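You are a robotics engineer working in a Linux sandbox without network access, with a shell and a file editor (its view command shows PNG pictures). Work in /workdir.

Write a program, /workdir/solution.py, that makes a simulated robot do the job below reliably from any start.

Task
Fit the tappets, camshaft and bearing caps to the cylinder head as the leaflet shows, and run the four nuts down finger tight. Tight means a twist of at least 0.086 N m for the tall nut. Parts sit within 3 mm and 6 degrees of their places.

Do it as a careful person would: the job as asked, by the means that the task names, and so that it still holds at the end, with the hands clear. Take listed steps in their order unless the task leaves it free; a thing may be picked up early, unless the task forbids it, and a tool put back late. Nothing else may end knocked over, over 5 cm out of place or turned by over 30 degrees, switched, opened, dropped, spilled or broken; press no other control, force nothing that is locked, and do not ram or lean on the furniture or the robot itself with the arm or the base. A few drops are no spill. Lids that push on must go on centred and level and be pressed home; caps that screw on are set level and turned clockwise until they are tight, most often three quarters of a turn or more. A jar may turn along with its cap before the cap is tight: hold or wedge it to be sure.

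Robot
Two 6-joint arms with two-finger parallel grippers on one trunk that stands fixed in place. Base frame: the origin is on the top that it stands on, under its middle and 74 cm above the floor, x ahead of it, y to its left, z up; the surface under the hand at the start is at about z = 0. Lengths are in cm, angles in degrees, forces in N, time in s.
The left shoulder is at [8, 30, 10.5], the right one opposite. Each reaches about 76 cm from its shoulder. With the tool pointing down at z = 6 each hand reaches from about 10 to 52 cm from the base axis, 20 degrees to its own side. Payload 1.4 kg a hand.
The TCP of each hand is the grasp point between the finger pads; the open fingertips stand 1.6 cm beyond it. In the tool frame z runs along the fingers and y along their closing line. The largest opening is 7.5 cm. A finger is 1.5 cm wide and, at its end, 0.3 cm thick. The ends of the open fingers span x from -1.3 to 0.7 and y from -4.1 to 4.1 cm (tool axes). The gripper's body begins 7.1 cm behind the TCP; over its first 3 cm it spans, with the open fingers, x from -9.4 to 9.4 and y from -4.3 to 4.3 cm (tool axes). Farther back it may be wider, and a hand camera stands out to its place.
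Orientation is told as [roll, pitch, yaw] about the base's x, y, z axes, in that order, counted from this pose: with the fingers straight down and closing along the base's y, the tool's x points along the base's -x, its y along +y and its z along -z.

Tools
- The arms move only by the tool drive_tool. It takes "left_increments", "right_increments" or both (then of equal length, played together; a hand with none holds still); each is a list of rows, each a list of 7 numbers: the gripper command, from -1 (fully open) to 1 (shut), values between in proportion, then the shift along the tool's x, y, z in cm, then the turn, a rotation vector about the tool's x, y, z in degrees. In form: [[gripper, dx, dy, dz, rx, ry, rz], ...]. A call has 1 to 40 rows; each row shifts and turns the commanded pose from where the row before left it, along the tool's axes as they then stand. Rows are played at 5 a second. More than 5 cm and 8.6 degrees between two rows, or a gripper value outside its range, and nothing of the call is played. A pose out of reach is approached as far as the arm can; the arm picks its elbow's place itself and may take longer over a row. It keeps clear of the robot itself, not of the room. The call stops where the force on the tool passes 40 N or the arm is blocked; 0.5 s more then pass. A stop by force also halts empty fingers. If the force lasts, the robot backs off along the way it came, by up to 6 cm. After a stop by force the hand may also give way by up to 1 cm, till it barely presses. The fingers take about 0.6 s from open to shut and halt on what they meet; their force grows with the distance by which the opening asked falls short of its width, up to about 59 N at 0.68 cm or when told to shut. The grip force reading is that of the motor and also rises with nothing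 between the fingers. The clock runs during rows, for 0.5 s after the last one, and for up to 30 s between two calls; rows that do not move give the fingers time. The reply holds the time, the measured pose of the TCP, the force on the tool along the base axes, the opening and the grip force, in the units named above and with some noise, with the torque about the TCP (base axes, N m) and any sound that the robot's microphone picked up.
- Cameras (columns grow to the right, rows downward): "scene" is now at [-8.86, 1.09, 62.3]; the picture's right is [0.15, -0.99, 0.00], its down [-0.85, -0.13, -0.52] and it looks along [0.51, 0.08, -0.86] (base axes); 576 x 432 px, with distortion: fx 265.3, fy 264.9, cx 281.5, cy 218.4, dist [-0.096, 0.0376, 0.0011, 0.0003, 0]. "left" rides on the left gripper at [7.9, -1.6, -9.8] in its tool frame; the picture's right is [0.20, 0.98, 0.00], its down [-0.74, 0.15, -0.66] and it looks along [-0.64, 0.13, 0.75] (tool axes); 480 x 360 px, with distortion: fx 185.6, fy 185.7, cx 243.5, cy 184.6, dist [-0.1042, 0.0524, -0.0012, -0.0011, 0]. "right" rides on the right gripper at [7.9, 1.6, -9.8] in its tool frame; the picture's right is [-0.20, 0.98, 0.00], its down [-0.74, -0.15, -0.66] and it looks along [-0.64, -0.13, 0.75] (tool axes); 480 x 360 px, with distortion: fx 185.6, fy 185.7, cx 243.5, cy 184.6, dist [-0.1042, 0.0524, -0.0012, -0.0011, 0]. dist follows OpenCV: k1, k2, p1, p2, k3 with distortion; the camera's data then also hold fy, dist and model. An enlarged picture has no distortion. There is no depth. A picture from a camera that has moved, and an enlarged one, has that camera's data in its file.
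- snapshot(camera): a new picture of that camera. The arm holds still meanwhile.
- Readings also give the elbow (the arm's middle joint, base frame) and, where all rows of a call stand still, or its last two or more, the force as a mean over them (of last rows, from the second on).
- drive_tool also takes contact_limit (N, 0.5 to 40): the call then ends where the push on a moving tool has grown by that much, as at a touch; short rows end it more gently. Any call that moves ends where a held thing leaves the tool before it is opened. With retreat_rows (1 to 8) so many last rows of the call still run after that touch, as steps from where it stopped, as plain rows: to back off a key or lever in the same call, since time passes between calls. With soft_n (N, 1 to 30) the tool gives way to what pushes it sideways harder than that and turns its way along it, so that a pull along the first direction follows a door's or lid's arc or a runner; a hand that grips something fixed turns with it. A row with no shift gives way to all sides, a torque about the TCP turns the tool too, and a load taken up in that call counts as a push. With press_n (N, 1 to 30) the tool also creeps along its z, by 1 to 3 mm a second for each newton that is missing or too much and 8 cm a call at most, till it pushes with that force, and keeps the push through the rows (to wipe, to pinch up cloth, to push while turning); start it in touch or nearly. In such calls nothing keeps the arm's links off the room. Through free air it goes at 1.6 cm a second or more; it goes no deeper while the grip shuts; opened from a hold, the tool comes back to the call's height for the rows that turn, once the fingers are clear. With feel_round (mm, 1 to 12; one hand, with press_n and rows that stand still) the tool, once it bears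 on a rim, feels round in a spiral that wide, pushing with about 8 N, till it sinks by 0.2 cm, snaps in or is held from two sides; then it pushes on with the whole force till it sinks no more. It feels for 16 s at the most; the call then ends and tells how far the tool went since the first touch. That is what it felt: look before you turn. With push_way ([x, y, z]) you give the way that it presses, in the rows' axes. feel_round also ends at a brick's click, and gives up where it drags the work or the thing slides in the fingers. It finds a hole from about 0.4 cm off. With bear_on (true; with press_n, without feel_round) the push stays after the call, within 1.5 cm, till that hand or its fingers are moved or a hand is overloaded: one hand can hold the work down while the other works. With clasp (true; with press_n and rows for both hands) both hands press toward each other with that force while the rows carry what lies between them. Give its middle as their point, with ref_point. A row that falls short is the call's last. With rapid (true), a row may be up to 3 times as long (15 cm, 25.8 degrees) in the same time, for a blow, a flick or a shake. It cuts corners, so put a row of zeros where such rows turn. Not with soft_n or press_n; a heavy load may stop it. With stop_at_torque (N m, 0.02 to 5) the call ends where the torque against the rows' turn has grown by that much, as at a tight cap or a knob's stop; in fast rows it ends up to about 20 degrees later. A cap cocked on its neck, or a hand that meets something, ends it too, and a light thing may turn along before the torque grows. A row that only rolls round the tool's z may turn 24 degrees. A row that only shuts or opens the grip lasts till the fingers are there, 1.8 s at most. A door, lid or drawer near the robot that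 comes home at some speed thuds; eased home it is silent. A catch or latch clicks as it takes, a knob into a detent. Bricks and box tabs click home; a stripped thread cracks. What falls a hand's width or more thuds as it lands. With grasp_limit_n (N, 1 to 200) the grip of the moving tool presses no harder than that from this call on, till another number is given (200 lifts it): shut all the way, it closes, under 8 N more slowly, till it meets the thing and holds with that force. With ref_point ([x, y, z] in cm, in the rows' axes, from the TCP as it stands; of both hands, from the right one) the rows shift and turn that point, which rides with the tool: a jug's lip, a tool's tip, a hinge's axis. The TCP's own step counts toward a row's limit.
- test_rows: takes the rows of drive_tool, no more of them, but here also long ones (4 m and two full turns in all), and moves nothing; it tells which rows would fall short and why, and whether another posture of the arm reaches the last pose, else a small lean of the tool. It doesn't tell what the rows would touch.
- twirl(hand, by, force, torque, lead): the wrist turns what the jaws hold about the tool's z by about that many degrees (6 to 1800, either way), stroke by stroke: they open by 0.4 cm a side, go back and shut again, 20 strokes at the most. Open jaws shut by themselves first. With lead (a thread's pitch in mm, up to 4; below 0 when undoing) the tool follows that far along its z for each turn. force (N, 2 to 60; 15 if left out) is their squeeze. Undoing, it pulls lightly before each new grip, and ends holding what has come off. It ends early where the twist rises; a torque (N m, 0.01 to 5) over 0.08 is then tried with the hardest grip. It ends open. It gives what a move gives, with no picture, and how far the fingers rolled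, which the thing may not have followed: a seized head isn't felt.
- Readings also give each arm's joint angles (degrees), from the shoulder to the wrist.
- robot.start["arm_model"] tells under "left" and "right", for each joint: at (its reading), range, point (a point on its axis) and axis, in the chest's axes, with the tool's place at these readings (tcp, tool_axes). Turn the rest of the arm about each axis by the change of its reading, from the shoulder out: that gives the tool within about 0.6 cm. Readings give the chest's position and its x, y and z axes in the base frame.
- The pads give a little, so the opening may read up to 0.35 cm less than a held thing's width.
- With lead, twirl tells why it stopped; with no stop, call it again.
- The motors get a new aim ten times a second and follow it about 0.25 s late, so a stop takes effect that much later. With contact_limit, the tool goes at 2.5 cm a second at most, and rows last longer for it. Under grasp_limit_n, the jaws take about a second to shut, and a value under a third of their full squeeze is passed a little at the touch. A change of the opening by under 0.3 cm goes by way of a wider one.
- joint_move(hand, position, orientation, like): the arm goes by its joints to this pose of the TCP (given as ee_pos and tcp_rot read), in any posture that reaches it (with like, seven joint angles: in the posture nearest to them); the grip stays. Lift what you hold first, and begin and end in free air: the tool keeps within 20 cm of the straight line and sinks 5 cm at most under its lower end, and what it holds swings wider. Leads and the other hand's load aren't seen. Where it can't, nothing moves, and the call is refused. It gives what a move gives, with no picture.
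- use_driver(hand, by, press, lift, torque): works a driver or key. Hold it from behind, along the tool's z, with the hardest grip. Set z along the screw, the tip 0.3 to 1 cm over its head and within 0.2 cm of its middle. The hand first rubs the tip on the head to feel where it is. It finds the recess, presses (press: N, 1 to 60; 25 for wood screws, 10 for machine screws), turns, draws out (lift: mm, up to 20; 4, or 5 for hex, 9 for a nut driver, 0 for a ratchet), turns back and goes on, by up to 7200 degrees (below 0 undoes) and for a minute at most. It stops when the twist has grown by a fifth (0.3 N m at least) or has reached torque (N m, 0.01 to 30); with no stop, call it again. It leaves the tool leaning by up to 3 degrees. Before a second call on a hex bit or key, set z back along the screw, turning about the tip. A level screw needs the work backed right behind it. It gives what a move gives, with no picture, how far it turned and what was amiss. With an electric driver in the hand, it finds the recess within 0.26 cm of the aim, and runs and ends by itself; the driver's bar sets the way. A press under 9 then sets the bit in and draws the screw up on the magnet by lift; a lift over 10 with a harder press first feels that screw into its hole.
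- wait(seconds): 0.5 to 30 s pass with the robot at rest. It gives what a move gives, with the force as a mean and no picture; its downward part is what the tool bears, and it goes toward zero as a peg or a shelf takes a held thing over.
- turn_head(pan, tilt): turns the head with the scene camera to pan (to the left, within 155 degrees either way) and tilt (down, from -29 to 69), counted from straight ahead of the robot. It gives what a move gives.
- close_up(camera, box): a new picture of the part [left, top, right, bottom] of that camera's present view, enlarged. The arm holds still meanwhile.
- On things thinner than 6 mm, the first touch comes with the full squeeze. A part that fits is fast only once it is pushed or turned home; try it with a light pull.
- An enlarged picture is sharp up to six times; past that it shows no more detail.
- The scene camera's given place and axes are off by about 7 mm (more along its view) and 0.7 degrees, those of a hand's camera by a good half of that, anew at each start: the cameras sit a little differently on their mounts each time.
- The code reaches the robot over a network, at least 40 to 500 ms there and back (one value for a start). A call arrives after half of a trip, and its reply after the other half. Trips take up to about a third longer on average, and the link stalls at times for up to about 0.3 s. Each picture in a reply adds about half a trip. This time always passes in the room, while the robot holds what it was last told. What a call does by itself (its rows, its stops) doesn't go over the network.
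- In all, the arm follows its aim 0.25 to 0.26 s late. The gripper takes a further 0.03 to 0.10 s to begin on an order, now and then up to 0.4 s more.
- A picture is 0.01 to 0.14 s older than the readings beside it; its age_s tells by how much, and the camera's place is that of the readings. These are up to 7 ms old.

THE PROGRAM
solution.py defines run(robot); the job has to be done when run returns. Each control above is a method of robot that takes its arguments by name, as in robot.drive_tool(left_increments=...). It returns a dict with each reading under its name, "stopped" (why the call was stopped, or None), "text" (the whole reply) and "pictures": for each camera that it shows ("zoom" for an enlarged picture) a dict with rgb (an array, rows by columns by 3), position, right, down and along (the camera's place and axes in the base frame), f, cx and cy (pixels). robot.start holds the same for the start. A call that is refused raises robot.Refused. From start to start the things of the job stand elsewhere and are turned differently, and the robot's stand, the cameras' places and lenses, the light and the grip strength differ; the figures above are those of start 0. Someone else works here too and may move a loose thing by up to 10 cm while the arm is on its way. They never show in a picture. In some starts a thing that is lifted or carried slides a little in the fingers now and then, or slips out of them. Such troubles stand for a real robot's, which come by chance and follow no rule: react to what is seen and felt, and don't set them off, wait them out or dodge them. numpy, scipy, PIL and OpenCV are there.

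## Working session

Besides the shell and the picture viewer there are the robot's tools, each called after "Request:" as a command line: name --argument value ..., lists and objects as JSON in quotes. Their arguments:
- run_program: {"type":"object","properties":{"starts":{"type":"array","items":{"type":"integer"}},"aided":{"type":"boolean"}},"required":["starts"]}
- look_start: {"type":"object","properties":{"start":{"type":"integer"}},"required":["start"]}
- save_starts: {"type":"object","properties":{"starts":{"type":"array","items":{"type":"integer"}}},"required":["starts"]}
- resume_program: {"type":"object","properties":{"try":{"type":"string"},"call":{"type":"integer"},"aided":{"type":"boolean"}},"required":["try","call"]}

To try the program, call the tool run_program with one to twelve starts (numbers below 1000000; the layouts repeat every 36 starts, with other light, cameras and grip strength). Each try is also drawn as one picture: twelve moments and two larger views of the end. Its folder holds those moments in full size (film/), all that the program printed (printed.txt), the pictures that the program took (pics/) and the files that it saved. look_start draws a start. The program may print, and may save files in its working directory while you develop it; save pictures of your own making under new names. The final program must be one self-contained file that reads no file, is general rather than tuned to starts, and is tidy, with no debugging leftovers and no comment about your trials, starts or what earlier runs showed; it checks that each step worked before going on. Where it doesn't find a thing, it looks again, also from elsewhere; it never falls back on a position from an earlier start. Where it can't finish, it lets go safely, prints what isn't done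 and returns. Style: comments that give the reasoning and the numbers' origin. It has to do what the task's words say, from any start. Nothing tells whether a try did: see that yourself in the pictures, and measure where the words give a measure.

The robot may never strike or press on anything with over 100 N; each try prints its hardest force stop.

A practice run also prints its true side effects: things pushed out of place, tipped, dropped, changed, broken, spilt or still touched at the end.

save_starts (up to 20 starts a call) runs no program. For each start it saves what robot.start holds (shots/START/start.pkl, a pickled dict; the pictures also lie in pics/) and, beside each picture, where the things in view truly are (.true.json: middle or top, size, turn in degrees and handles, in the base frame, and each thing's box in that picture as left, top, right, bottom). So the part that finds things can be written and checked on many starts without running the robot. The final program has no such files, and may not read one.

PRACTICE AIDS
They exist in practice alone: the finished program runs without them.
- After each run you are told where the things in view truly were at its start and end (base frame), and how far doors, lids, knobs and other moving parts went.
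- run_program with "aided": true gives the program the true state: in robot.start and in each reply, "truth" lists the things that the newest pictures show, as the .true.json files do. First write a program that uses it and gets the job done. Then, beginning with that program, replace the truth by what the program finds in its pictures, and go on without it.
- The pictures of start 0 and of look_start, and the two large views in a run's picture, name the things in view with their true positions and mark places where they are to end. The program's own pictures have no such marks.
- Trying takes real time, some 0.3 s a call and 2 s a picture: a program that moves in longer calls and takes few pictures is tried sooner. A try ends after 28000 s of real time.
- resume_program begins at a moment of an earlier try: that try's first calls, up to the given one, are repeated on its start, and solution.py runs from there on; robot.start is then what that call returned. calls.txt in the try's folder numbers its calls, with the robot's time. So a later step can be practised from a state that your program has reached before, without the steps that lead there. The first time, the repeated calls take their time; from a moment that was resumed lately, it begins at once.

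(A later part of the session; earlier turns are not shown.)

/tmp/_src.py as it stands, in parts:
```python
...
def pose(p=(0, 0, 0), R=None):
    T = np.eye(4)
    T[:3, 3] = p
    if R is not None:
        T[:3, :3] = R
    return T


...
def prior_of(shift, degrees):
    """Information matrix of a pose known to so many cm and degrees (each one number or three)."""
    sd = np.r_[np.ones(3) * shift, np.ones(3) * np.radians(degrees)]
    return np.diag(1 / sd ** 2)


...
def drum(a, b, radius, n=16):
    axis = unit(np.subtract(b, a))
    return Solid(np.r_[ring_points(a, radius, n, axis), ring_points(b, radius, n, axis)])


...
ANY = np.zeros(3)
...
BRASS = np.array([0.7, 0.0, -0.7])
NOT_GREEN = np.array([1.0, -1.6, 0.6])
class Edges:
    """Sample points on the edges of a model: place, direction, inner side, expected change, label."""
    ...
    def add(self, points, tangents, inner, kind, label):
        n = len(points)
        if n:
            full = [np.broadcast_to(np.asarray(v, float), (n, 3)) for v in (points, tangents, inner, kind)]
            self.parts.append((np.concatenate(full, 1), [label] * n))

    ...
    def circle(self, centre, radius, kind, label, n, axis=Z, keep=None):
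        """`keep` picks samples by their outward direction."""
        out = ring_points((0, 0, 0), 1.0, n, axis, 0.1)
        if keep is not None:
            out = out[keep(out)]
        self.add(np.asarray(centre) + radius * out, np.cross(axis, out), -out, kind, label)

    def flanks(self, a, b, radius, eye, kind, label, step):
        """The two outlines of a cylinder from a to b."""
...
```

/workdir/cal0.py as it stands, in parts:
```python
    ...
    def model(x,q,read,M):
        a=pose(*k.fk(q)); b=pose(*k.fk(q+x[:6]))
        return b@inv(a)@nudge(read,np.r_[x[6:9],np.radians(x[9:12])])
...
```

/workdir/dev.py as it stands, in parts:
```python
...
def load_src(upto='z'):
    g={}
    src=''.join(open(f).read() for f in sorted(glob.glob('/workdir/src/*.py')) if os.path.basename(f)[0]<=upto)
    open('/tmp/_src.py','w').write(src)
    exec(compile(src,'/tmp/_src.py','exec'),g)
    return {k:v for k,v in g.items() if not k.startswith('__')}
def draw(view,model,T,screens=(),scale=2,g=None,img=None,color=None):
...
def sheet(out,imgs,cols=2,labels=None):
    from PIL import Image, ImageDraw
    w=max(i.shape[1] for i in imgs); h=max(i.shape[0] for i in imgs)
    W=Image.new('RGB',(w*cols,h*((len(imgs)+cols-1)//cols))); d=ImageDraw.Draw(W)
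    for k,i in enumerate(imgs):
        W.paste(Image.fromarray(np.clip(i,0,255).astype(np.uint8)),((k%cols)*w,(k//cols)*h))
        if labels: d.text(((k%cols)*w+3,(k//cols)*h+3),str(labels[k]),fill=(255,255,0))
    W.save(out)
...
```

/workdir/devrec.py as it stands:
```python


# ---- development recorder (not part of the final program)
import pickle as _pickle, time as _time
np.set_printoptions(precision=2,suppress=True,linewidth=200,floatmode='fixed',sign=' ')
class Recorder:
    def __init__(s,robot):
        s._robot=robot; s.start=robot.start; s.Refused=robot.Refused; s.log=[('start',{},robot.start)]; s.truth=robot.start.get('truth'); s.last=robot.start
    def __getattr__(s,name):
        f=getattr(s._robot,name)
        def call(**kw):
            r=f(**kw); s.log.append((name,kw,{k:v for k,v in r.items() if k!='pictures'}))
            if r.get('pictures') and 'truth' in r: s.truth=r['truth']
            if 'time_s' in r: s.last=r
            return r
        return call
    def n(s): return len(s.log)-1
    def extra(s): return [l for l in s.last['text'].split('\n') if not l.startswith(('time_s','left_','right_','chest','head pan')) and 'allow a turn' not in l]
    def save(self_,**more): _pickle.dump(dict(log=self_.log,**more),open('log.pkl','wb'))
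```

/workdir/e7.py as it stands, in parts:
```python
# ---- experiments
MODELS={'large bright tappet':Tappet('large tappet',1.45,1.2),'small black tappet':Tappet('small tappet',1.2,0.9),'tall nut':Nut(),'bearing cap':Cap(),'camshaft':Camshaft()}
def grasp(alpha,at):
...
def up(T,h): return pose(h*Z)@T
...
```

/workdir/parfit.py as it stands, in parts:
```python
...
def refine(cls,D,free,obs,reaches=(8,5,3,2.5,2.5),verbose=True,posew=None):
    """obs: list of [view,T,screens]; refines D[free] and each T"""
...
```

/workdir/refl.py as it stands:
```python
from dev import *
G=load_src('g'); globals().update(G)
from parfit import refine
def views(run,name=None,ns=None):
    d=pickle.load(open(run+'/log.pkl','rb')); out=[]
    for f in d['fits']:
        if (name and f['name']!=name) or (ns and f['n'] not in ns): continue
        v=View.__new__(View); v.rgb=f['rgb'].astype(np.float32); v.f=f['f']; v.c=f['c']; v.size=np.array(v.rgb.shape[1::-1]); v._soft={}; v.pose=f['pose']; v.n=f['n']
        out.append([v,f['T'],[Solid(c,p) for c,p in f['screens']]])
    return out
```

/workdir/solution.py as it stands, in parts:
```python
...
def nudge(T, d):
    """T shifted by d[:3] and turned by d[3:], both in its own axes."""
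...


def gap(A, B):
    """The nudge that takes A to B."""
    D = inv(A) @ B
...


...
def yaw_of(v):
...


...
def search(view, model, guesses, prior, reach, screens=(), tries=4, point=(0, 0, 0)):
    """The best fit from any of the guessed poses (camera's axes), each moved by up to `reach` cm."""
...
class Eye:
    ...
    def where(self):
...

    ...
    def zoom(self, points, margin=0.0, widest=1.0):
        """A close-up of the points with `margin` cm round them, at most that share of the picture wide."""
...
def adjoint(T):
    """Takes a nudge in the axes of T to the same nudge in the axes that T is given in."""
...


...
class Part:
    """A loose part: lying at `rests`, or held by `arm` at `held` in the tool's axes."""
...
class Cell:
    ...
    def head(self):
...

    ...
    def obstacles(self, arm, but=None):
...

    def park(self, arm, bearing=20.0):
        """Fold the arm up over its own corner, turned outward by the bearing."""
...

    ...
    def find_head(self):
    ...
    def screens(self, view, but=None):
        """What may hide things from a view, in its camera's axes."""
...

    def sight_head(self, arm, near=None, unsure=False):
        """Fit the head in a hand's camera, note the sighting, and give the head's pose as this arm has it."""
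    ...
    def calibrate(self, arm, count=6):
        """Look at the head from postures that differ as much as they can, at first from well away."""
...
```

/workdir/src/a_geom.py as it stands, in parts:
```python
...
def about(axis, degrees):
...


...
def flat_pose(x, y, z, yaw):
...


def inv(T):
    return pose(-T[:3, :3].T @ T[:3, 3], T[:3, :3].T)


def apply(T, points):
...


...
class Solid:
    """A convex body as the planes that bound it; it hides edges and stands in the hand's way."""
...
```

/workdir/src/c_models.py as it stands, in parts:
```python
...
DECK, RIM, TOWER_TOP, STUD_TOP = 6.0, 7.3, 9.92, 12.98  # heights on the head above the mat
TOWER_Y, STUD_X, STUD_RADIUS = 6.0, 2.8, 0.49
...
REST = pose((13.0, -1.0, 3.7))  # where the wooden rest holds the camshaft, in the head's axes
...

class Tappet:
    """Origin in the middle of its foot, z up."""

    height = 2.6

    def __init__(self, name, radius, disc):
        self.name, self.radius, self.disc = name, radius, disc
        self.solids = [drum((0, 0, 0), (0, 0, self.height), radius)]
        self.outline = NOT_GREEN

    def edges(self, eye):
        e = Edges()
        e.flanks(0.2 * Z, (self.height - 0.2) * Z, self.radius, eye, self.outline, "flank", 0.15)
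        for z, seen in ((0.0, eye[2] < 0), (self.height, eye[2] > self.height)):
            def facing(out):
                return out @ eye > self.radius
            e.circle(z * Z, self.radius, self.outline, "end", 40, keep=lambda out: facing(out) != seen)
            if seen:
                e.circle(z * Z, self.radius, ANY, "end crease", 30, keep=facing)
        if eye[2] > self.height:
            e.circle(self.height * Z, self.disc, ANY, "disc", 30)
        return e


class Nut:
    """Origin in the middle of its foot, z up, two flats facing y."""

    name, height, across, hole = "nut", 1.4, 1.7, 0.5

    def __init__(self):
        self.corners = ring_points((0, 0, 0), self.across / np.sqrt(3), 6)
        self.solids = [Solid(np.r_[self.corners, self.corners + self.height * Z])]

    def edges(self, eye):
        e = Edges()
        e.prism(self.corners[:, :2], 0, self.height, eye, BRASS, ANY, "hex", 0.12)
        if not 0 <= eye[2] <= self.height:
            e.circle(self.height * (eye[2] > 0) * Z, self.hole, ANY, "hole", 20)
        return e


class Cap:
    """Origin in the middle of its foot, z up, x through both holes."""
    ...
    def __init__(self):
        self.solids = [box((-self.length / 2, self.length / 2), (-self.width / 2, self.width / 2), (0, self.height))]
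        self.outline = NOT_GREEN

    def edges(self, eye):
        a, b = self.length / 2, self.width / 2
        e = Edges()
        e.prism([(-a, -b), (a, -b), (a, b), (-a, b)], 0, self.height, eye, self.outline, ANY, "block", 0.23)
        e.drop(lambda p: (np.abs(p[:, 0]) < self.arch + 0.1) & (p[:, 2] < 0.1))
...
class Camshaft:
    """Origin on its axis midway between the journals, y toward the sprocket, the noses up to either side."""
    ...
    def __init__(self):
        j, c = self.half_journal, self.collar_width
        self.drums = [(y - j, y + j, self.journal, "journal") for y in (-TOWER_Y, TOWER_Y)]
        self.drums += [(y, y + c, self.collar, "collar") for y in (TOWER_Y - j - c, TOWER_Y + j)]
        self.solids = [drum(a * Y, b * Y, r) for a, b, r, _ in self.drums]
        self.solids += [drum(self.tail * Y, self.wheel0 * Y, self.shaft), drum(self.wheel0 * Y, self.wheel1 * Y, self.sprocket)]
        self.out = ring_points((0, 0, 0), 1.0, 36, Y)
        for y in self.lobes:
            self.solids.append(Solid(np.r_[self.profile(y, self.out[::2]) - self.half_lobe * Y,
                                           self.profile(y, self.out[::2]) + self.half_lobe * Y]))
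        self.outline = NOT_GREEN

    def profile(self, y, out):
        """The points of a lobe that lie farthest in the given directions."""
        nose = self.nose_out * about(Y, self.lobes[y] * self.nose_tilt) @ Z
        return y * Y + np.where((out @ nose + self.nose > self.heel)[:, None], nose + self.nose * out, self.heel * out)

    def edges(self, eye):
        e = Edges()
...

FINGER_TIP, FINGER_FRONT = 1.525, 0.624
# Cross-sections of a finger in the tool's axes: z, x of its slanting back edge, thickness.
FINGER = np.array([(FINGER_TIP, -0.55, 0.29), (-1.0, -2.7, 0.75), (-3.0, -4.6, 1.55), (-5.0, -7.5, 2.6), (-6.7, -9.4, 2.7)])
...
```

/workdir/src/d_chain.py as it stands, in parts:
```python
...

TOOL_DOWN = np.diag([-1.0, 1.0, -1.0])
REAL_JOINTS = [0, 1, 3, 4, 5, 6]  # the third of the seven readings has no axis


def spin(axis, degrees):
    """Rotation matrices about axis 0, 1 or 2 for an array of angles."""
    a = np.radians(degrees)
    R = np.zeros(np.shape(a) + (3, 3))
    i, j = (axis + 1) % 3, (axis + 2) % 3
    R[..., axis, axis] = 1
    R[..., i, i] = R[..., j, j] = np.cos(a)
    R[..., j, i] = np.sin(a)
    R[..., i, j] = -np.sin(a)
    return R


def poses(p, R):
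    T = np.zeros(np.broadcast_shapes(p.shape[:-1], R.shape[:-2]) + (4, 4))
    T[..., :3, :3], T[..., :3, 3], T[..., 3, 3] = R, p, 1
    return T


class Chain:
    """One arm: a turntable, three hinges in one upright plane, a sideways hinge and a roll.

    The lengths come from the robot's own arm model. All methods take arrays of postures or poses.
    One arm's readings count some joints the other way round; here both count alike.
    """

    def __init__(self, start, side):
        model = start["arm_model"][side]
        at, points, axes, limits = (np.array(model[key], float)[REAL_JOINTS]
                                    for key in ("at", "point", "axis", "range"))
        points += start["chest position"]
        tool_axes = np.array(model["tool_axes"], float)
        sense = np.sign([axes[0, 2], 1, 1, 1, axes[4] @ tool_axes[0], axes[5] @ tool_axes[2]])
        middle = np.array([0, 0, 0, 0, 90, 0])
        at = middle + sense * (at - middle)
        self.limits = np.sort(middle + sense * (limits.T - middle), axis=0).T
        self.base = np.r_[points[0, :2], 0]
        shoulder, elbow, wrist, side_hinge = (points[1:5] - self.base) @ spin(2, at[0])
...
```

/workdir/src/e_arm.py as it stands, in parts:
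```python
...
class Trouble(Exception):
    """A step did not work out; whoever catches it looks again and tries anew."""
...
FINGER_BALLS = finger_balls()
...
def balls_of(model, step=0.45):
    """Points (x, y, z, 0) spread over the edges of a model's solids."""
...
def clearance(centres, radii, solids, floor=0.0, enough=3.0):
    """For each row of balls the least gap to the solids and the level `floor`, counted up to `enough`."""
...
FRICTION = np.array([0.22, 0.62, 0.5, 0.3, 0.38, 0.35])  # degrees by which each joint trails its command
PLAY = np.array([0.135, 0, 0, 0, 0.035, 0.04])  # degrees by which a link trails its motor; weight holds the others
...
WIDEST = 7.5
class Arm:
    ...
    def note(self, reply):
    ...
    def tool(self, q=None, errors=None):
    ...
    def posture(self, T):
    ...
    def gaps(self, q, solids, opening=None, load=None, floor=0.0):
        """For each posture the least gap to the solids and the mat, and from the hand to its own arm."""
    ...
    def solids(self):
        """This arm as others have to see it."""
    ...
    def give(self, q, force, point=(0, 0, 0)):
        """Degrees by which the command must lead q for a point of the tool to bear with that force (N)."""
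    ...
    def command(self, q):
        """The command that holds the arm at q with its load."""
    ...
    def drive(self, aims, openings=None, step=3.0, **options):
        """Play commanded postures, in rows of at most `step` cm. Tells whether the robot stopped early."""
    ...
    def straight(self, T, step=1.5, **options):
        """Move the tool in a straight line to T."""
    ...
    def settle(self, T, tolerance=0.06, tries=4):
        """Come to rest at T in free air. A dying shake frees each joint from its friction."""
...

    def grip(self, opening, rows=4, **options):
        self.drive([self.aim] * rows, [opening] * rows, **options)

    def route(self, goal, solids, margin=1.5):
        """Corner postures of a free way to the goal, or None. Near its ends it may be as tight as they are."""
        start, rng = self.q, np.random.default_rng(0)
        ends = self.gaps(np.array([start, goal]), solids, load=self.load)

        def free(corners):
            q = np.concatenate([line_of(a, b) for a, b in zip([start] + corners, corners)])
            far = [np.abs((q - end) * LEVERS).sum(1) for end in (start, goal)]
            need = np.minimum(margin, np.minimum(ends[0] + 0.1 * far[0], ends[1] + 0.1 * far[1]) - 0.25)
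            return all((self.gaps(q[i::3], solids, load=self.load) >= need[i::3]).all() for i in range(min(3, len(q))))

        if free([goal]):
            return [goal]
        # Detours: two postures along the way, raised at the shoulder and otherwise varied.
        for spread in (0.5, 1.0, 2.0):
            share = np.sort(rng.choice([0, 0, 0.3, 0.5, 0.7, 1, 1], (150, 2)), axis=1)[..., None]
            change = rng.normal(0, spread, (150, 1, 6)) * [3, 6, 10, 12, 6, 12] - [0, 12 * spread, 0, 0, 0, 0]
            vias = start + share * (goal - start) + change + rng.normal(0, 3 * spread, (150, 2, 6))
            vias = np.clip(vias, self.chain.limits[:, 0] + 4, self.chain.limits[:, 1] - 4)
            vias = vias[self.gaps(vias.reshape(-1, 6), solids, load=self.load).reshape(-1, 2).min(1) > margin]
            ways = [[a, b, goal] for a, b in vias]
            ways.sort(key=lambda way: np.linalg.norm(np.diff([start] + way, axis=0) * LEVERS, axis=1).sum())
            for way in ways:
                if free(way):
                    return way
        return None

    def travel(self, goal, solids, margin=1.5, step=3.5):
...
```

View /workdir/v/a.png

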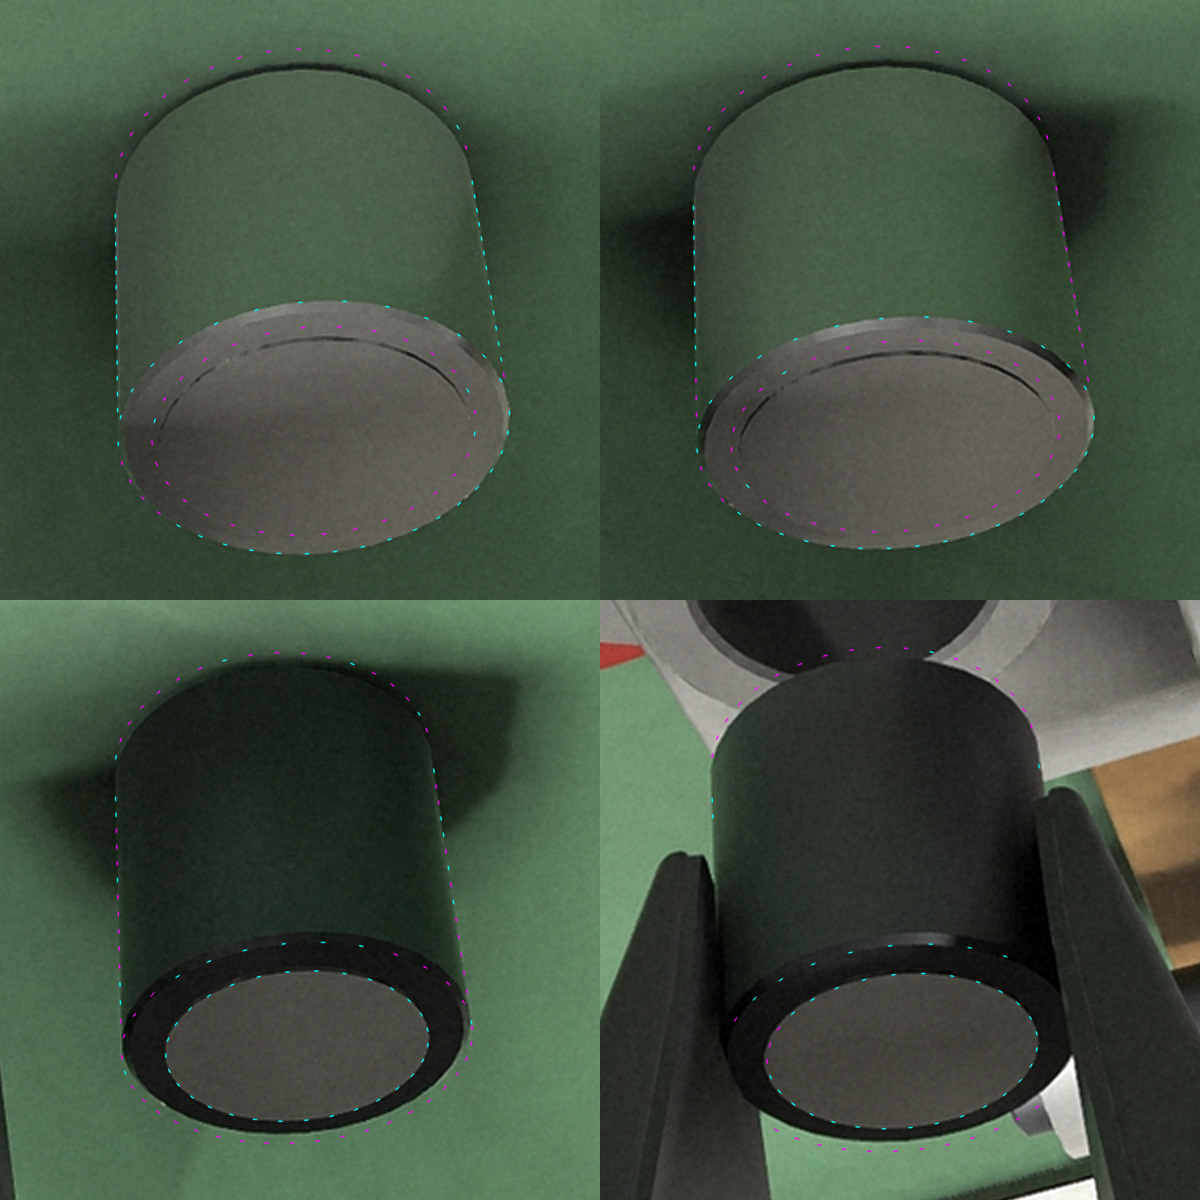

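```bash
cd /workdir && cat > t8.py <<'EOF'
from refl import *
import cv2
class PT:
    def __init__(s,D):
        s.D=D; s.solids=[drum((0,0,0.2),(0,0,2.5),D['R']-0.02)]
    def edges(s,eye):
        D=s.D; e=Edges(); R=D['R']
        e.flanks(0.3*Z,2.4*Z,R,eye,ANY,'flank',0.15)
        near=lambda out: out@eye>1.5
        e.circle(D['z0']*Z,R,ANY,'foot',40,keep=near)
        e.circle(D['z1']*Z,R,ANY,'shoulder',40,keep=near)
        e.circle(2.6*Z,D['rt'],ANY,'top far',40,keep=lambda o:o@eye<-4)
        e.circle(2.6*Z,D['rt'],ANY,'top near',40,keep=near)
        e.circle(D['zd']*Z,D['rd'],ANY,'disc',40,keep=(lambda o:o@eye>4) if R>1.3 else None)
        return e
imgs=[]
for name,R,rd in (('large tappet',1.45,1.15),('small tappet',1.2,0.9)):
    obs=views('runs/010_start0',name)
    for o in obs: o.append(prior_of(0.5,(0.3,0.3,0.01)))
    D=refine(PT,dict(R=R,z0=0.2,z1=2.52,rt=R-0.08,zd=2.62,rd=rd),['z0','z1','rt','zd','rd'],obs,reaches=(8,6,4,3,2.5,2.5))
    for o in obs: print(o[0].n,(o[0].pose@o[1])[:3,3])
    for v,T,scr,_ in obs[2:4]:
        v2=draw(v,PT(D),T,scr,2,G); imgs.append(v2[60:660,180:780])
sheet('v/a.png',imgs,2)
EOF
python3 t8.py; python3 - <<'EOF'
import json
for t in json.load(open('/workdir/shots/3/pics/000_scene.true.json'))['things']: print(t)
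EOF
```

```text
z0=0.188(0.008), z1=2.563(0.006), rt=1.389(0.004), zd=2.614(0.011), rd=1.156(0.009)
  flank          n=108 found=0.98 str=0.72 med=-0.05 mad=0.08
  foot           n=108 found=0.99 str=0.79 med=0.02 mad=0.15
  shoulder       n=96 found=0.97 str=0.67 med=0.03 mad=0.18
  top far        n=92 found=1.00 str=0.70 med=0.10 mad=0.26
  top near       n=97 found=0.85 str=0.57 med=-0.05 mad=0.24
  disc           n=95 found=0.96 str=0.70 med=-0.13 mad=0.22
18 [ 40.13 -19.81  -0.26]
21 [ 40.05 -19.73  -0.25]
23 [ 40.06 -19.73  -0.28]
25 [ 40.03 -19.74  -0.27]
27 [ 39.82 -19.81   2.39]
30 [30.74  2.85  9.72]
z0=0.164(0.010), z1=2.545(0.005), rt=1.153(0.004), zd=2.642(0.003), rd=0.909(0.002)
  flank          n=90 found=0.99 str=0.72 med=0.22 mad=0.31
  foot           n=108 found=0.97 str=0.77 med=-0.03 mad=0.15
  shoulder       n=93 found=1.00 str=0.71 med=-0.04 mad=0.14
  top far        n=86 found=1.00 str=0.92 med=0.00 mad=0.08
  top near       n=93 found=0.99 str=0.63 med=0.01 mad=0.20
  disc           n=240 found=1.00 str=0.88 med=-0.00 mad=0.06
63 [ 30.21 -31.81  -0.23]
66 [ 30.19 -31.77  -0.21]
68 [ 30.18 -31.82  -0.23]
70 [ 30.18 -31.76  -0.21]
72 [ 30.07 -31.72   2.63]
75 [30.71 -4.3   9.41]
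{'name': 'small black tappet', 'centre': [49.2, -42.4, 1.3], 'size': [2.4, 2.4, 2.6], 'yaw': 32.0, 'tilt': 0, 'foot_top_z': [0.0, 2.6], 'box': [330, 101, 340, 113]}
{'name': 'large bright tappet', 'centre': [22.8, -50.8, 1.3], 'size': [2.9, 2.9, 2.6], 'yaw': 135.0, 'tilt': 0, 'foot_top_z': [0.0, 2.6], 'box': [399, 157, 412, 171]}
{'name': 'large bright tappet', 'centre': [33.7, 21.4, 1.3], 'size': [2.9, 2.9, 2.6], 'yaw': 65.0, 'tilt': 0, 'foot_top_z': [0.0, 2.6], 'box': [121, 206, 137, 221]}
{'name': 'small black tappet', 'centre': [49.1, -3.1, 1.3], 'size': [2.4, 2.4, 2.6], 'yaw': 45.0, 'tilt': 0, 'foot_top_z': [0.0, 2.6], 'box': [204, 135, 214, 148]}
{'name': 'bearing cap', 'centre': [12.3, 16.1, 0.9], 'size': [2.2, 8.2, 1.8], 'yaw': -74.0, 'tilt': 0, 'foot_top_z': [0.0, 1.8], 'box': [152, 269, 179, 307]}
{'name': 'bearing cap', 'centre': [17.3, -28.6, 0.9], 'size': [2.2, 8.2, 1.8], 'yaw': -162.0, 'tilt': 0, 'foot_top_z': [0.0, 1.8], 'box': [325, 192, 356, 219]}
{'name': 'camshaft', 'centre': [37.4, 2.9, 2.3], 'size': [24.3, 5.5, 5.5], 'yaw': 100.0, 'tilt': 30, 'foot_top_z': [-2.4, 6.9], 'box': [152, 147, 236, 203]}
{'name': 'tall nut', 'centre': [48.2, 25.5, 0.7], 'size': [1.7, 2.0, 1.4], 'yaw': -119.0, 'tilt': 0, 'foot_top_z': [0.0, 1.4], 'box': [105, 170, 115, 180]}
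{'name': 'tall nut', 'centre': [49.7, 19.5, 0.7], 'size': [1.7, 2.0, 1.4], 'yaw': -5.0, 'tilt': 0, 'foot_top_z': [0.0, 1.4], 'box': [126, 160, 135, 168]}
{'name': 'tall nut', 'centre': [37.2, -40.8, 0.7], 'size': [1.7, 2.0, 1.4], 'yaw': 35.0, 'tilt': 0, 'foot_top_z': [0.0, 1.4], 'box': [344, 133, 352, 141]}
{'name': 'tall nut', 'centre': [39.0, -35.2, 0.7], 'size': [1.7, 2.0, 1.4], 'yaw': -171.0, 'tilt': 0, 'foot_top_z': [0.0, 1.4], 'box': [324, 134, 331, 141]}
{'name': 'leaflet', 'centre': [64.8, -3.9, 13.3], 'size': [42.0, 19.3, 26.5], 'yaw': -84.0, 'tilt': 0, 'foot_top_z': [0.0, 26.5], 'box': [77, -7, 275, 154]}
```

View /workdir/v/a.png

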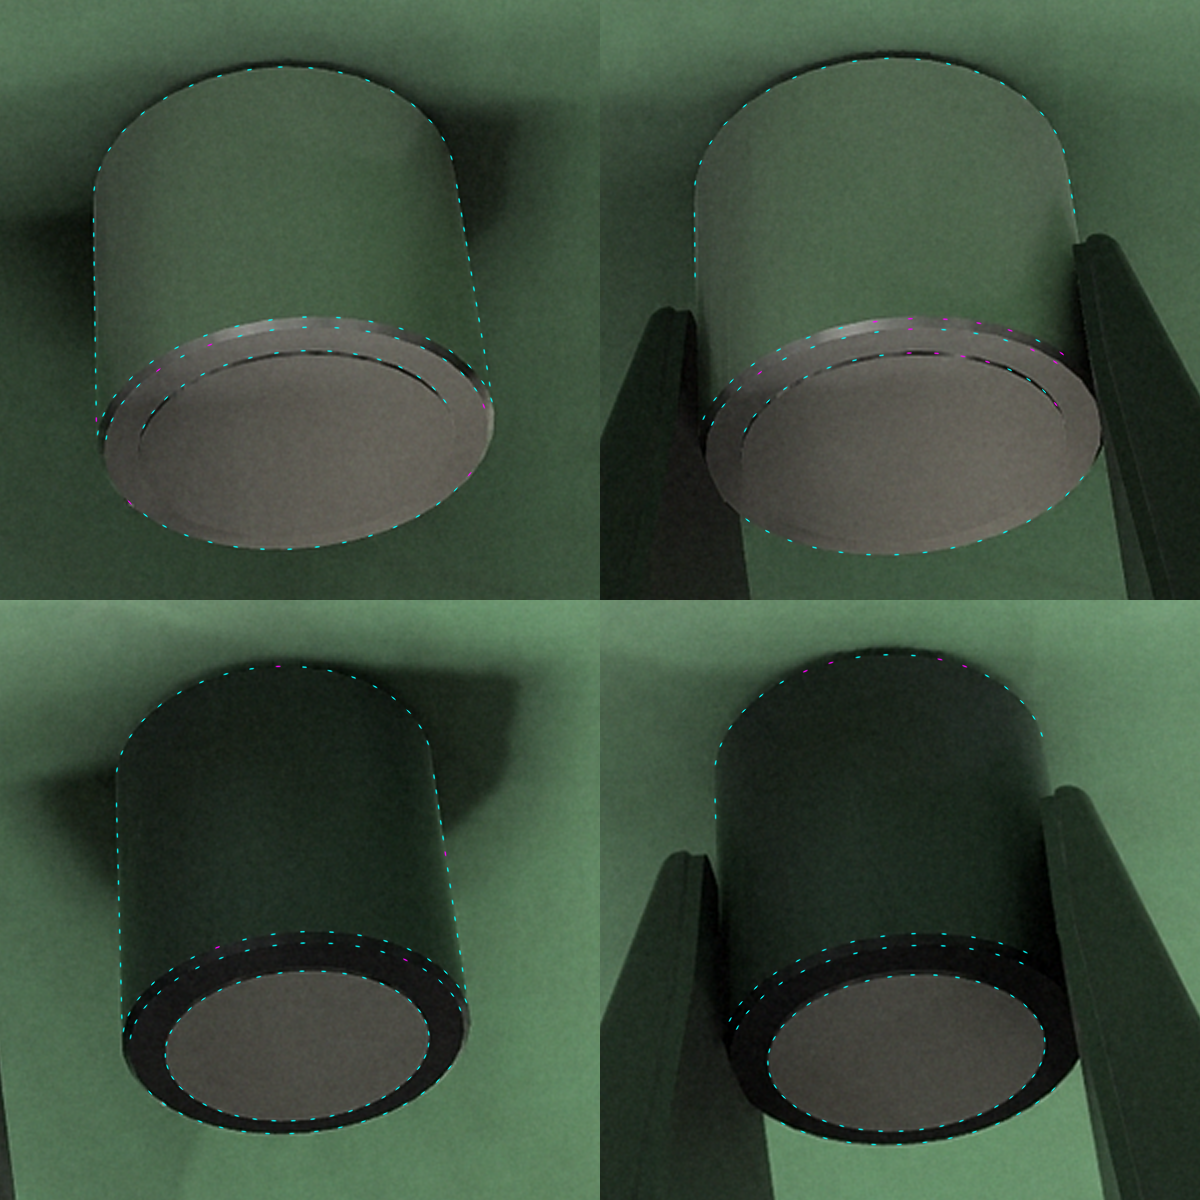

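```bash
cd /workdir && python3 - <<'EOF'
import re
p='src/a_geom.py'; s=open(p).read()
s=s.replace('''def inv(T):''','''def up(T, height):
    return pose(height * Z) @ T


def inv(T):''')
open(p,'w').write(s)

p='src/c_models.py'; s=open(p).read()
a=s.index('class Tappet:'); b=s.index('class Nut:')
s=s[:a]+'''TOOL_DOWN = np.diag([-1.0, 1.0, -1.0])
FINGER_TIP, FINGER_FRONT = 1.525, 0.624


def pinch(lean, at):
    """A tool pose that closes along y, its hand leaning toward its camera, the fingertips reaching down to `at`."""
    R = about(Y, -lean) @ TOOL_DOWN
    return pose(np.add(at, 0.6 * abs(np.sin(np.radians(lean))) * Z) - R @ [0.04, 0, FINGER_TIP], R)


def yaws(step, span=360):
    return np.array([flat_pose(0, 0, 0, yaw) for yaw in range(0, span, step)])


LEANS = (0, 8, 15, 22, 30, 38, -8, -15, -22, -30)


class Tappet:
    """Origin in the middle of its foot, z up. Both rims are chamfered, and the top carries a disc."""

    height, foot_chamfer, top_chamfer = 2.6, 0.175, 0.05

    def __init__(self, name, radius):
        self.name, self.radius, self.width = name, radius, 2 * radius
        self.solids = [drum((0, 0, 0), (0, 0, self.height), radius)]
        self.outline = NOT_GREEN
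        self.turns = yaws(15)
        self.holds = np.array([pinch(lean, (0, 0, 1.1)) for lean in LEANS])
        self.efforts = np.abs(LEANS) / 30

    def edges(self, eye):
        e, r = Edges(), self.radius
        e.flanks(0.3 * Z, (self.height - 0.2) * Z, r, eye, self.outline, "flank", 0.15)

        def facing(out):
            return out @ eye > r

        for z, inward, chamfer in ((0.0, 1, self.foot_chamfer), (self.height, -1, self.top_chamfer)):
            seen = (z - eye[2]) * inward > 0
            e.circle((z + inward * chamfer) * Z, r, ANY if seen else self.outline, "shoulder", 40, keep=facing)
            if seen:
                e.circle(z * Z, r - chamfer - 0.005, self.outline, "end", 40, keep=lambda out: out @ eye < -r)
        if eye[2] > self.height:
            e.circle((self.height + 0.03) * Z, r - 0.295, ANY, "disc", 36, keep=facing if r > 1.3 else None)
        return e


'''+s[b:]
s=s.replace('''        self.solids = [Solid(np.r_[self.corners, self.corners + self.height * Z])]
''','''        self.solids = [Solid(np.r_[self.corners, self.corners + self.height * Z])]
        self.outline, self.width = BRASS, self.across
        self.turns = yaws(60)
        self.holds = np.array([pinch(lean, (0, 0, 0.35)) for lean in LEANS])
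        self.efforts = np.abs(LEANS) / 30
''').replace("eye, BRASS, ANY, \"hex\"","eye, self.outline, ANY, \"hex\"")
s=s.replace('''(0, self.height))]
        self.outline = NOT_GREEN
''','''(0, self.height))]
        self.outline = NOT_GREEN
        self.turns = yaws(180)
        # Beside the arch, for the camshaft's collars leave the fingers no room in the middle.
        self.holds = np.array([pinch(lean, (x, 0, 0.45)) for x in (-2.5, 2.3) for lean in LEANS])
        self.efforts = np.tile(np.abs(LEANS) / 30, 2)
''')
s=s.replace('''self.half_lobe * Y]))
        self.outline = NOT_GREEN
''','''self.half_lobe * Y]))
        self.outline, self.width = NOT_GREEN, 2 * self.shaft
        self.turns = np.eye(4)[None]
        # On the bare shaft between the middle lobes, from any side and either way round.
        ways = list(itertools.product(range(-180, 180, 10), (-90, 90), (5, 15, 25, 35)))
        self.holds = np.array([pose(R=about(Y, roll)) @ flat_pose(0, 0, 0, yaw) @ pinch(lean, (-0.3 - 0.2 * yaw / -90, 0, -0.9))
                               for roll, yaw, lean in ways])
        self.efforts = np.array([abs(lean - 15) / 30 for _, _, lean in ways])
''')
s=s.replace("FINGER_TIP, FINGER_FRONT = 1.525, 0.624\n# Cross","# Cross")
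open(p,'w').write(s)
p='src/d_chain.py'; s=open(p).read()
s=s.replace("TOOL_DOWN = np.diag([-1.0, 1.0, -1.0])\n","")
open(p,'w').write(s)
EOF
cat > t9.py <<'EOF'
from dev import *
G=load_src('g'); globals().update(G)
m=Camshaft()
for yaw in (-90,90):
  for lean in (-10,0,5,15,25,35):
    row=[]
    for x in (-1.0,-0.75,-0.5,-0.25,0,0.25,0.5,0.75,1.0):
        worst=9
        for roll in range(-180,180,10):
            T=pose(R=about(Y,roll))@flat_pose(0,0,0,yaw)@pinch(lean,(x,0,-0.9))
            B=np.concatenate([FINGER_BALLS*[1,s,1,1]+[0,s*0.8,0,0] for s in (-1,1)])
            g=clearance(apply(T,B[:,:3])[None],B[:,3],m.solids[:4]+m.solids[6:],-9)[0]
            worst=min(worst,g)
        row.append(worst)
    print(yaw,lean,np.array(row), (flat_pose(0,0,0,yaw)@pinch(lean,(1,0,-0.9)))[:3,3])
EOF
python3 t9.py
```

```text
-90 -10 [-0.37 -0.46 -0.46 -0.67 -0.67 -0.81 -0.75 -0.83 -0.81] [ 0.  -1.3  0.7]
-90 0 [ 0.04 -0.2  -0.2  -0.37 -0.49 -0.53 -0.75 -0.75 -0.8 ] [ 0.   -1.04  0.62]
-90 5 [-0.01  0.05  0.01 -0.18 -0.32 -0.37 -0.62 -0.62 -0.82] [ 0.   -0.91  0.67]
-90 15 [-0.37 -0.37 -0.37 -0.37 -0.37 -0.37 -0.37 -0.37 -0.54] [ 0.   -0.64  0.74]
-90 25 [-1.15 -1.15 -1.15 -1.15 -1.15 -1.15 -1.15 -1.15 -1.15] [ 0.   -0.39  0.75]
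-90 35 [-1.64 -1.64 -1.64 -1.64 -1.64 -1.64 -1.64 -1.64 -1.64] [ 0.   -0.16  0.72]
90 -10 [-0.37 -0.46 -0.46 -0.67 -0.67 -0.81 -0.75 -0.83 -0.81] [0.  1.3 0.7]
90 0 [ 0.04 -0.2  -0.2  -0.37 -0.49 -0.53 -0.75 -0.75 -0.8 ] [0.   1.04 0.62]
90 5 [-0.01  0.05  0.01 -0.18 -0.32 -0.37 -0.62 -0.62 -0.82] [0.   0.91 0.67]
90 15 [-0.37 -0.37 -0.37 -0.37 -0.37 -0.37 -0.37 -0.37 -0.54] [0.   0.64 0.74]
90 25 [-1.15 -1.15 -1.15 -1.15 -1.15 -1.15 -1.15 -1.15 -1.15] [0.   0.39 0.75]
90 35 [-1.64 -1.64 -1.64 -1.64 -1.64 -1.64 -1.64 -1.64 -1.64] [0.   0.16 0.72]
```

```bash
cd /workdir && sed -i 's/,-9)\[0\]/,-99)[0]/; s/(-1.0,-0.75,-0.5,-0.25,0,0.25,0.5,0.75,1.0)/(-1.25,-1.0,-0.75,-0.5,-0.25,0,0.25,0.5)/; s/(-10,0,5,15,25,35)/(-10,0,5,10,15,20,25,35)/; s/for yaw in (-90,90)/for yaw in (-90,)/' t9.py && python3 t9.py
```

```text
-90 -10 [-0.23 -0.37 -0.46 -0.46 -0.67 -0.67 -0.81 -0.75] [ 0.  -1.3  0.7]
-90 0 [-0.03  0.04 -0.2  -0.2  -0.37 -0.49 -0.53 -0.75] [ 0.   -1.04  0.62]
-90 5 [-0.22 -0.01  0.05  0.01 -0.18 -0.32 -0.37 -0.62] [ 0.   -0.91  0.67]
-90 10 [-0.4  -0.17  0.03  0.21  0.03 -0.15 -0.2  -0.45] [ 0.   -0.77  0.71]
-90 15 [-0.48 -0.33 -0.18  0.06  0.27  0.03 -0.02 -0.27] [ 0.   -0.64  0.74]
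-90 20 [-0.62 -0.49 -0.25 -0.14  0.1   0.27  0.15 -0.07] [ 0.   -0.52  0.75]
-90 25 [-0.75 -0.53 -0.42 -0.26 -0.09  0.04  0.27  0.13] [ 0.   -0.39  0.75]
-90 35 [-0.82 -0.74 -0.62 -0.47 -0.37 -0.21 -0.1   0.04] [ 0.   -0.16  0.72]
```

```bash
cd /workdir && python3 - <<'EOF'
p='src/c_models.py'; s=open(p).read()
a=s.index("        ways = list(itertools.product(range(-180"); b=s.index("    def profile")
s=s[:a]+'''        # The more the hand leans, the farther on its tips go, to keep the fingers' edges off both lobes.
        ways = list(itertools.product(range(-180, 180, 10), (-90, 90), (10, 17, 25, 35)))
        self.holds = np.array([pose(R=about(Y, roll) @ about(Z, yaw)) @ pinch(lean, (lean / 20 - 1, 0, -0.8))
                               for roll, yaw, lean in ways])
        self.efforts = np.array([abs(lean - 17) / 30 for _, _, lean in ways])

'''+s[b:]
open(p,'w').write(s)

p='src/e_arm.py'; s=open(p).read()
a=s.index("    def grip(self")
s=s[:a]+'''    def land(self, T, tolerance=0.04, tries=4):
        """Come down onto T. The joints stop short by their friction, but by the same each time that they come
        from the same side: so back off and come again, with the miss taken off."""
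        q = self.posture(T)
        back = self.posture(up(T, 0.7)) - q
        if np.isnan(back).any():
            raise Trouble("a pose is out of the arm's reach")
        back = np.where(back < 0, -1, 1) * np.maximum(np.abs(back), 0.5)
        lead = -np.sign(back) * (FRICTION + PLAY)
        for _ in range(tries):
            rest = self.command(q)
            self.drive([rest + back - lead] * 2 + [rest + back / 2 + lead, rest + lead, rest + lead])
            lead -= self.q + self.play - q
            if np.linalg.norm((self.tool() - T)[:3, 3] * [1, 1, 0.3]) < tolerance:
                break

    def push(self, start, end, step=0.4, **options):
        """Go on as far as from one tool pose to the other, the command keeping its present lead."""
        d = gap(start, end)
        n = 1 + int(max(np.linalg.norm(d[:3]) / step, np.degrees(np.linalg.norm(d[3:])) / 6))
        postures = self.posture(np.array([nudge(start, d * i / n) for i in range(n + 1)]))
        if np.isnan(postures).any():
            raise Trouble("a straight move leaves the arm's reach")
        return self.drive(self.aim + postures[1:] - postures[0], **options)

'''+s[a:]
open(p,'w').write(s)
EOF
cat > e9.py <<'EOF'


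# ---- experiments
MODELS={'large bright tappet':Tappet('large tappet',1.45),'small black tappet':Tappet('small tappet',1.2),'tall nut':Nut(),'bearing cap':Cap(),'camshaft':Camshaft()}
class Exp(Cell):
    def __init__(s,robot):
        super().__init__(robot); s.fits=[]
    def shown(s,view,model,fit,screens):
        s.fits.append(dict(n=s.robot.n(),name=getattr(model,'name','head'),rgb=view.rgb.astype(np.uint8),f=view.f,c=view.c,pose=view.pose,T=fit.T,score=fit.score,count=fit.count,screens=[(x.corners,x.planes) for x in screens]))
    def setup(s,sides=('left','right'),count=4):
        for a in s.arms.values(): s.park(a)
        s.find_head(); s.leaflet=s.head@pose((30,0,0))
        seen=[]
        for _,_,r in s.robot.log:
            for t in r.get('truth',[]):
                if t['name'] in MODELS and not any(np.allclose(t['centre'],c,atol=0.3) for c in seen):
                    seen.append(t['centre']); m=MODELS[t['name']]
                    T=s.head@REST if t['name']=='camshaft' else flat_pose(*t['centre'][:2],0,t['yaw']+90)
                    s.parts.append(Part(m,T))
        for side in sides:
            s.calibrate(s.arms[side],count); s.park(s.arms[side])
        for p in s.parts:
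            if p.model.name=='camshaft': p.rests=s.head@REST
        print('head',s.head[:3,3],[a.errors[:6] for a in s.arms.values()],s.robot.n())
    def near(s,x,y): return min(s.parts,key=lambda p:np.hypot(*(p.pose[:2,3]-(x,y))))
    def costs(s,arm,part,T,holds,opening,rise,solids):
        m=part.model
        tools=(T@m.turns)[None]@holds[:,None]
        q=arm.posture(np.array([up(tools,h) for h in (0,rise/2,rise)]))
        room=arm.chain.room(q).min(0)
        cost=np.where(room>2,3/np.maximum(room,2)+np.abs(q[0,...,5])/150,np.inf)
        ok=np.isfinite(cost)
        if ok.any():
            g=np.min([arm.gaps(p[ok],solids,opening) for p in q],axis=0)
            cost[ok]+=np.where(g>0.1,0.15/np.clip(g,0.1,1),np.inf)
        return cost,tools
    def plan(s,arm,part,place,maxlean=99):
        m=part.model; sol=s.obstacles(arm,part)
        A,TA=s.costs(arm,part,part.pose,m.holds,m.width+1.6,3,sol)
        B,TB=s.costs(arm,part,place,m.holds,m.width+0.6,4,sol)
        c=A.min(1)+B.min(1)+m.efforts+np.where(m.efforts*30>maxlean,np.inf,0); h=c.argmin()
        print('plan',m.name,arm.side,'hold',h,'cost %.2f'%c[h],np.isfinite(c).sum(),arm.posture(TA[h,A[h].argmin()]),arm.posture(TB[h,B[h].argmin()]))
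        assert np.isfinite(c[h])
        part.rests=part.rests@m.turns[A[h].argmin()]
        return m.holds[h],place@m.turns[B[h].argmin()]
    def look(s,arm,part,reach,prior):
        view=s.eyes[arm.side].zoom(np.concatenate([x.corners for x in part.solids()]),reach+0.3,0.6)
        scr=s.screens(view,part); T=inv(view.pose)@part.pose
        fit=search(view,part.model,[T],prior,reach,scr,3,part.model.solids[0].middle*(part.model.name!='camshaft')); s.shown(view,part.model,fit,scr)
        g=gap(T,fit.T); print('  ',s.robot.n(),'look',part.model.name,'held' if part.arm else '','%.2f'%fit.score,fit.count,g[:3],np.degrees(g[3:]))
        return view.pose@fit.T
    def say(s,arm,what,T=None):
        g=gap(T,arm.tool()) if T is not None else np.zeros(6)
        print('  ',s.robot.n(),what,arm.tool()[:3,3],'err',(arm.tool()-T)[:3,3] if T is not None else '',np.degrees(g[3:]),'F',arm.force,'M',arm.moment,'op',arm.opening,s.robot.last[arm.side+'_finger_force'],s.robot.extra())
    def pick(s,arm,part,g):
        m=part.model
        arm.grip(min(WIDEST,m.width+1.6),2)
        arm.travel(arm.posture(up(part.pose@g,4)),s.obstacles(arm))
        free=(1,1,0.001) if isinstance(m,Tappet) else (1,1,5)
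        for h,reach in ((1.5,1.5),(0,0.5)):
            if m.name=='camshaft': part.rests=s.look(arm,part,reach,prior_of(0.3,0.3))
            else: T=s.look(arm,part,reach,prior_of((1,1,0.2),free)); part.rests=flat_pose(*T[:3,3],yaw_of(T[:3,0]))
            arm.straight(up(part.pose@g,h))
        s.say(arm,'down',part.pose@g)
        T=s.look(arm,part,0.5,prior_of((1,1,0.2),free))
        arm.grip(0,5); s.say(arm,'shut',part.pose@g)
        part.held=inv(arm.tool())@part.rests; part.arm=arm; part.held[1,3]=inv(g)[1,3]
        arm.load=balls_of(m,0.8); arm.load[:,:3]=apply(part.held,arm.load[:,:3])
        s.inhand(arm,part,g)
        T=up(arm.tool(),3); arm.straight(T); s.say(arm,'lifted',T); s.inhand(arm,part,g)
    def inhand(s,arm,part,g):
        A=adjoint(pose(R=part.held[:3,:3])); P=A.T@prior_of((0.3,0.1,0.3),(1,3,1))@A
        T=s.look(arm,part,0.4,P); part.held=inv(arm.tool())@T
        d=gap(g,inv(part.held)); print('      held vs planned',d[:3],np.degrees(d[3:]))
    def aim_at(s,arm,part,place):
        H=s.sight_head(arm,apply(s.head,place[:3,3]))
        if H is None: print('no head',s.fits[-1]['score'],s.fits[-1]['count']); H=s.head
        goal=s.head@place; goal[:3,3]=apply(H,place[:3,3])
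        print('  ',s.robot.n(),'head seen %.2f'%s.fits[-1]['score'],s.fits[-1]['count'],goal[:3,3]-apply(s.head,place[:3,3]),'part off',part.pose[:3,3]-goal[:3,3],np.degrees(gap(goal,part.pose)[3:]))
        return goal@inv(part.held)
    def hover(s,arm,part,place,g,entry):
        arm.travel(arm.posture(up(s.head@place@inv(part.held),entry+2)),s.obstacles(arm),1.2)
        T=s.aim_at(arm,part,place); keep=part.model.outline; part.model.outline=ANY; s.inhand(arm,part,g); part.model.outline=keep
        arm.straight(up(T,entry+0.6)); T=s.aim_at(arm,part,place)
        n=s.robot.n(); arm.land(up(T,entry+0.4)); s.say(arm,'hover after %d'%(s.robot.n()-n),up(T,entry+0.4)); s.aim_at(arm,part,place)
        return T
    def let_go(s,arm,part,opening,rise=3):
        part.rests=part.pose; part.arm=None; arm.load=None
        arm.grip(opening,3); s.say(arm,'open'); arm.weight=0; T=up(arm.tool(),rise); arm.straight(T); s.say(arm,'away',T)
        part.model.outline=ANY; s.look(arm,part,0.4,prior_of(0.3,1)); s.truth(part)
    def truth(s,part):
        print('   truth',[(t['name'][:8],t['centre'],t['yaw'],t['tilt']) for t in s.robot.truth if np.linalg.norm(np.array(t['centre'])-part.pose[:3,3])<3])
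EOF
cat > e10.py <<'EOF'
def run(robot):
    robot=Recorder(robot); c=Exp(robot)
    try:
        c.setup(('left',)); a=c.arms['left']
        for (x,y),place,entry in (((44,5.7),pose((0,0,TOWER_TOP)),1.5),((16.4,13.5),pose((0,6,TOWER_TOP)),3.06)):
            p=c.near(x,y); g,P=c.plan(a,p,c.head@place); place=inv(c.head)@P
            c.pick(a,p,g)
            if p.model.name=='camshaft':
                T=a.tool(); a.settle(T,tries=0); q0=a.q.copy(); rest=a.aim.copy()
                a.drive([rest + (-1) ** i * FRICTION * (2 - 0.17 * i) for i in range(8)] + [rest]); 
                print('sag',a.aim-a.q,'per N',a.give(a.q,Z,p.held[:3,3]),'per N at y=2',a.give(a.q,Z,apply(p.held,2*Y))); c.say(a,'weighed')
                u=a.give(a.q,Z,apply(p.held,2*Y)); a.weight=float((a.aim-a.q)@u/(u@u)); a.weight_at=apply(p.held,2*Y); print('weight',a.weight)
                a.straight(up(a.tool(),3))
            T=c.hover(a,p,place,g,entry)
            a.push(up(T,entry+0.4),up(T,entry-0.8)); c.say(a,'peck',T); c.aim_at(a,p,place)
            a.push(up(T,entry-0.8),up(T,-0.3)); c.say(a,'seat',T); c.aim_at(a,p,place)
            if a.weight: a.weight=0; a.drive([a.q]*3); c.say(a,'unweighted',T)
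            c.let_go(a,p,p.model.width+0.8)
        p=c.near(21.5,31.1); place=pose((-STUD_X,6,STUD_TOP)); g,P=c.plan(a,p,c.head@place,1); place=inv(c.head)@P
        c.pick(a,p,g); T=c.hover(a,p,place,g,0)
        a.push(up(T,0.4),up(T,-0.7),0.2); c.say(a,'set',T); c.aim_at(a,p,place); c.look(a,p,0.4,prior_of(0.3,1)); c.truth(p)
        for k in range(4):
            r=robot.twirl(hand='left',by=360.0,force=15.0,torque=0.12,lead=1.5); a.note(r); c.say(a,'twirl',T); print(a.q); c.look(a,p,0.4,prior_of(0.3,1)); c.truth(p)
    finally:
        robot.save(fits=c.fits)
EOF
cat src/*.py devrec.py e9.py e10.py > solution.py; python3 -c "import ast;ast.parse(open('solution.py').read())"
```

```text
(no output)
```

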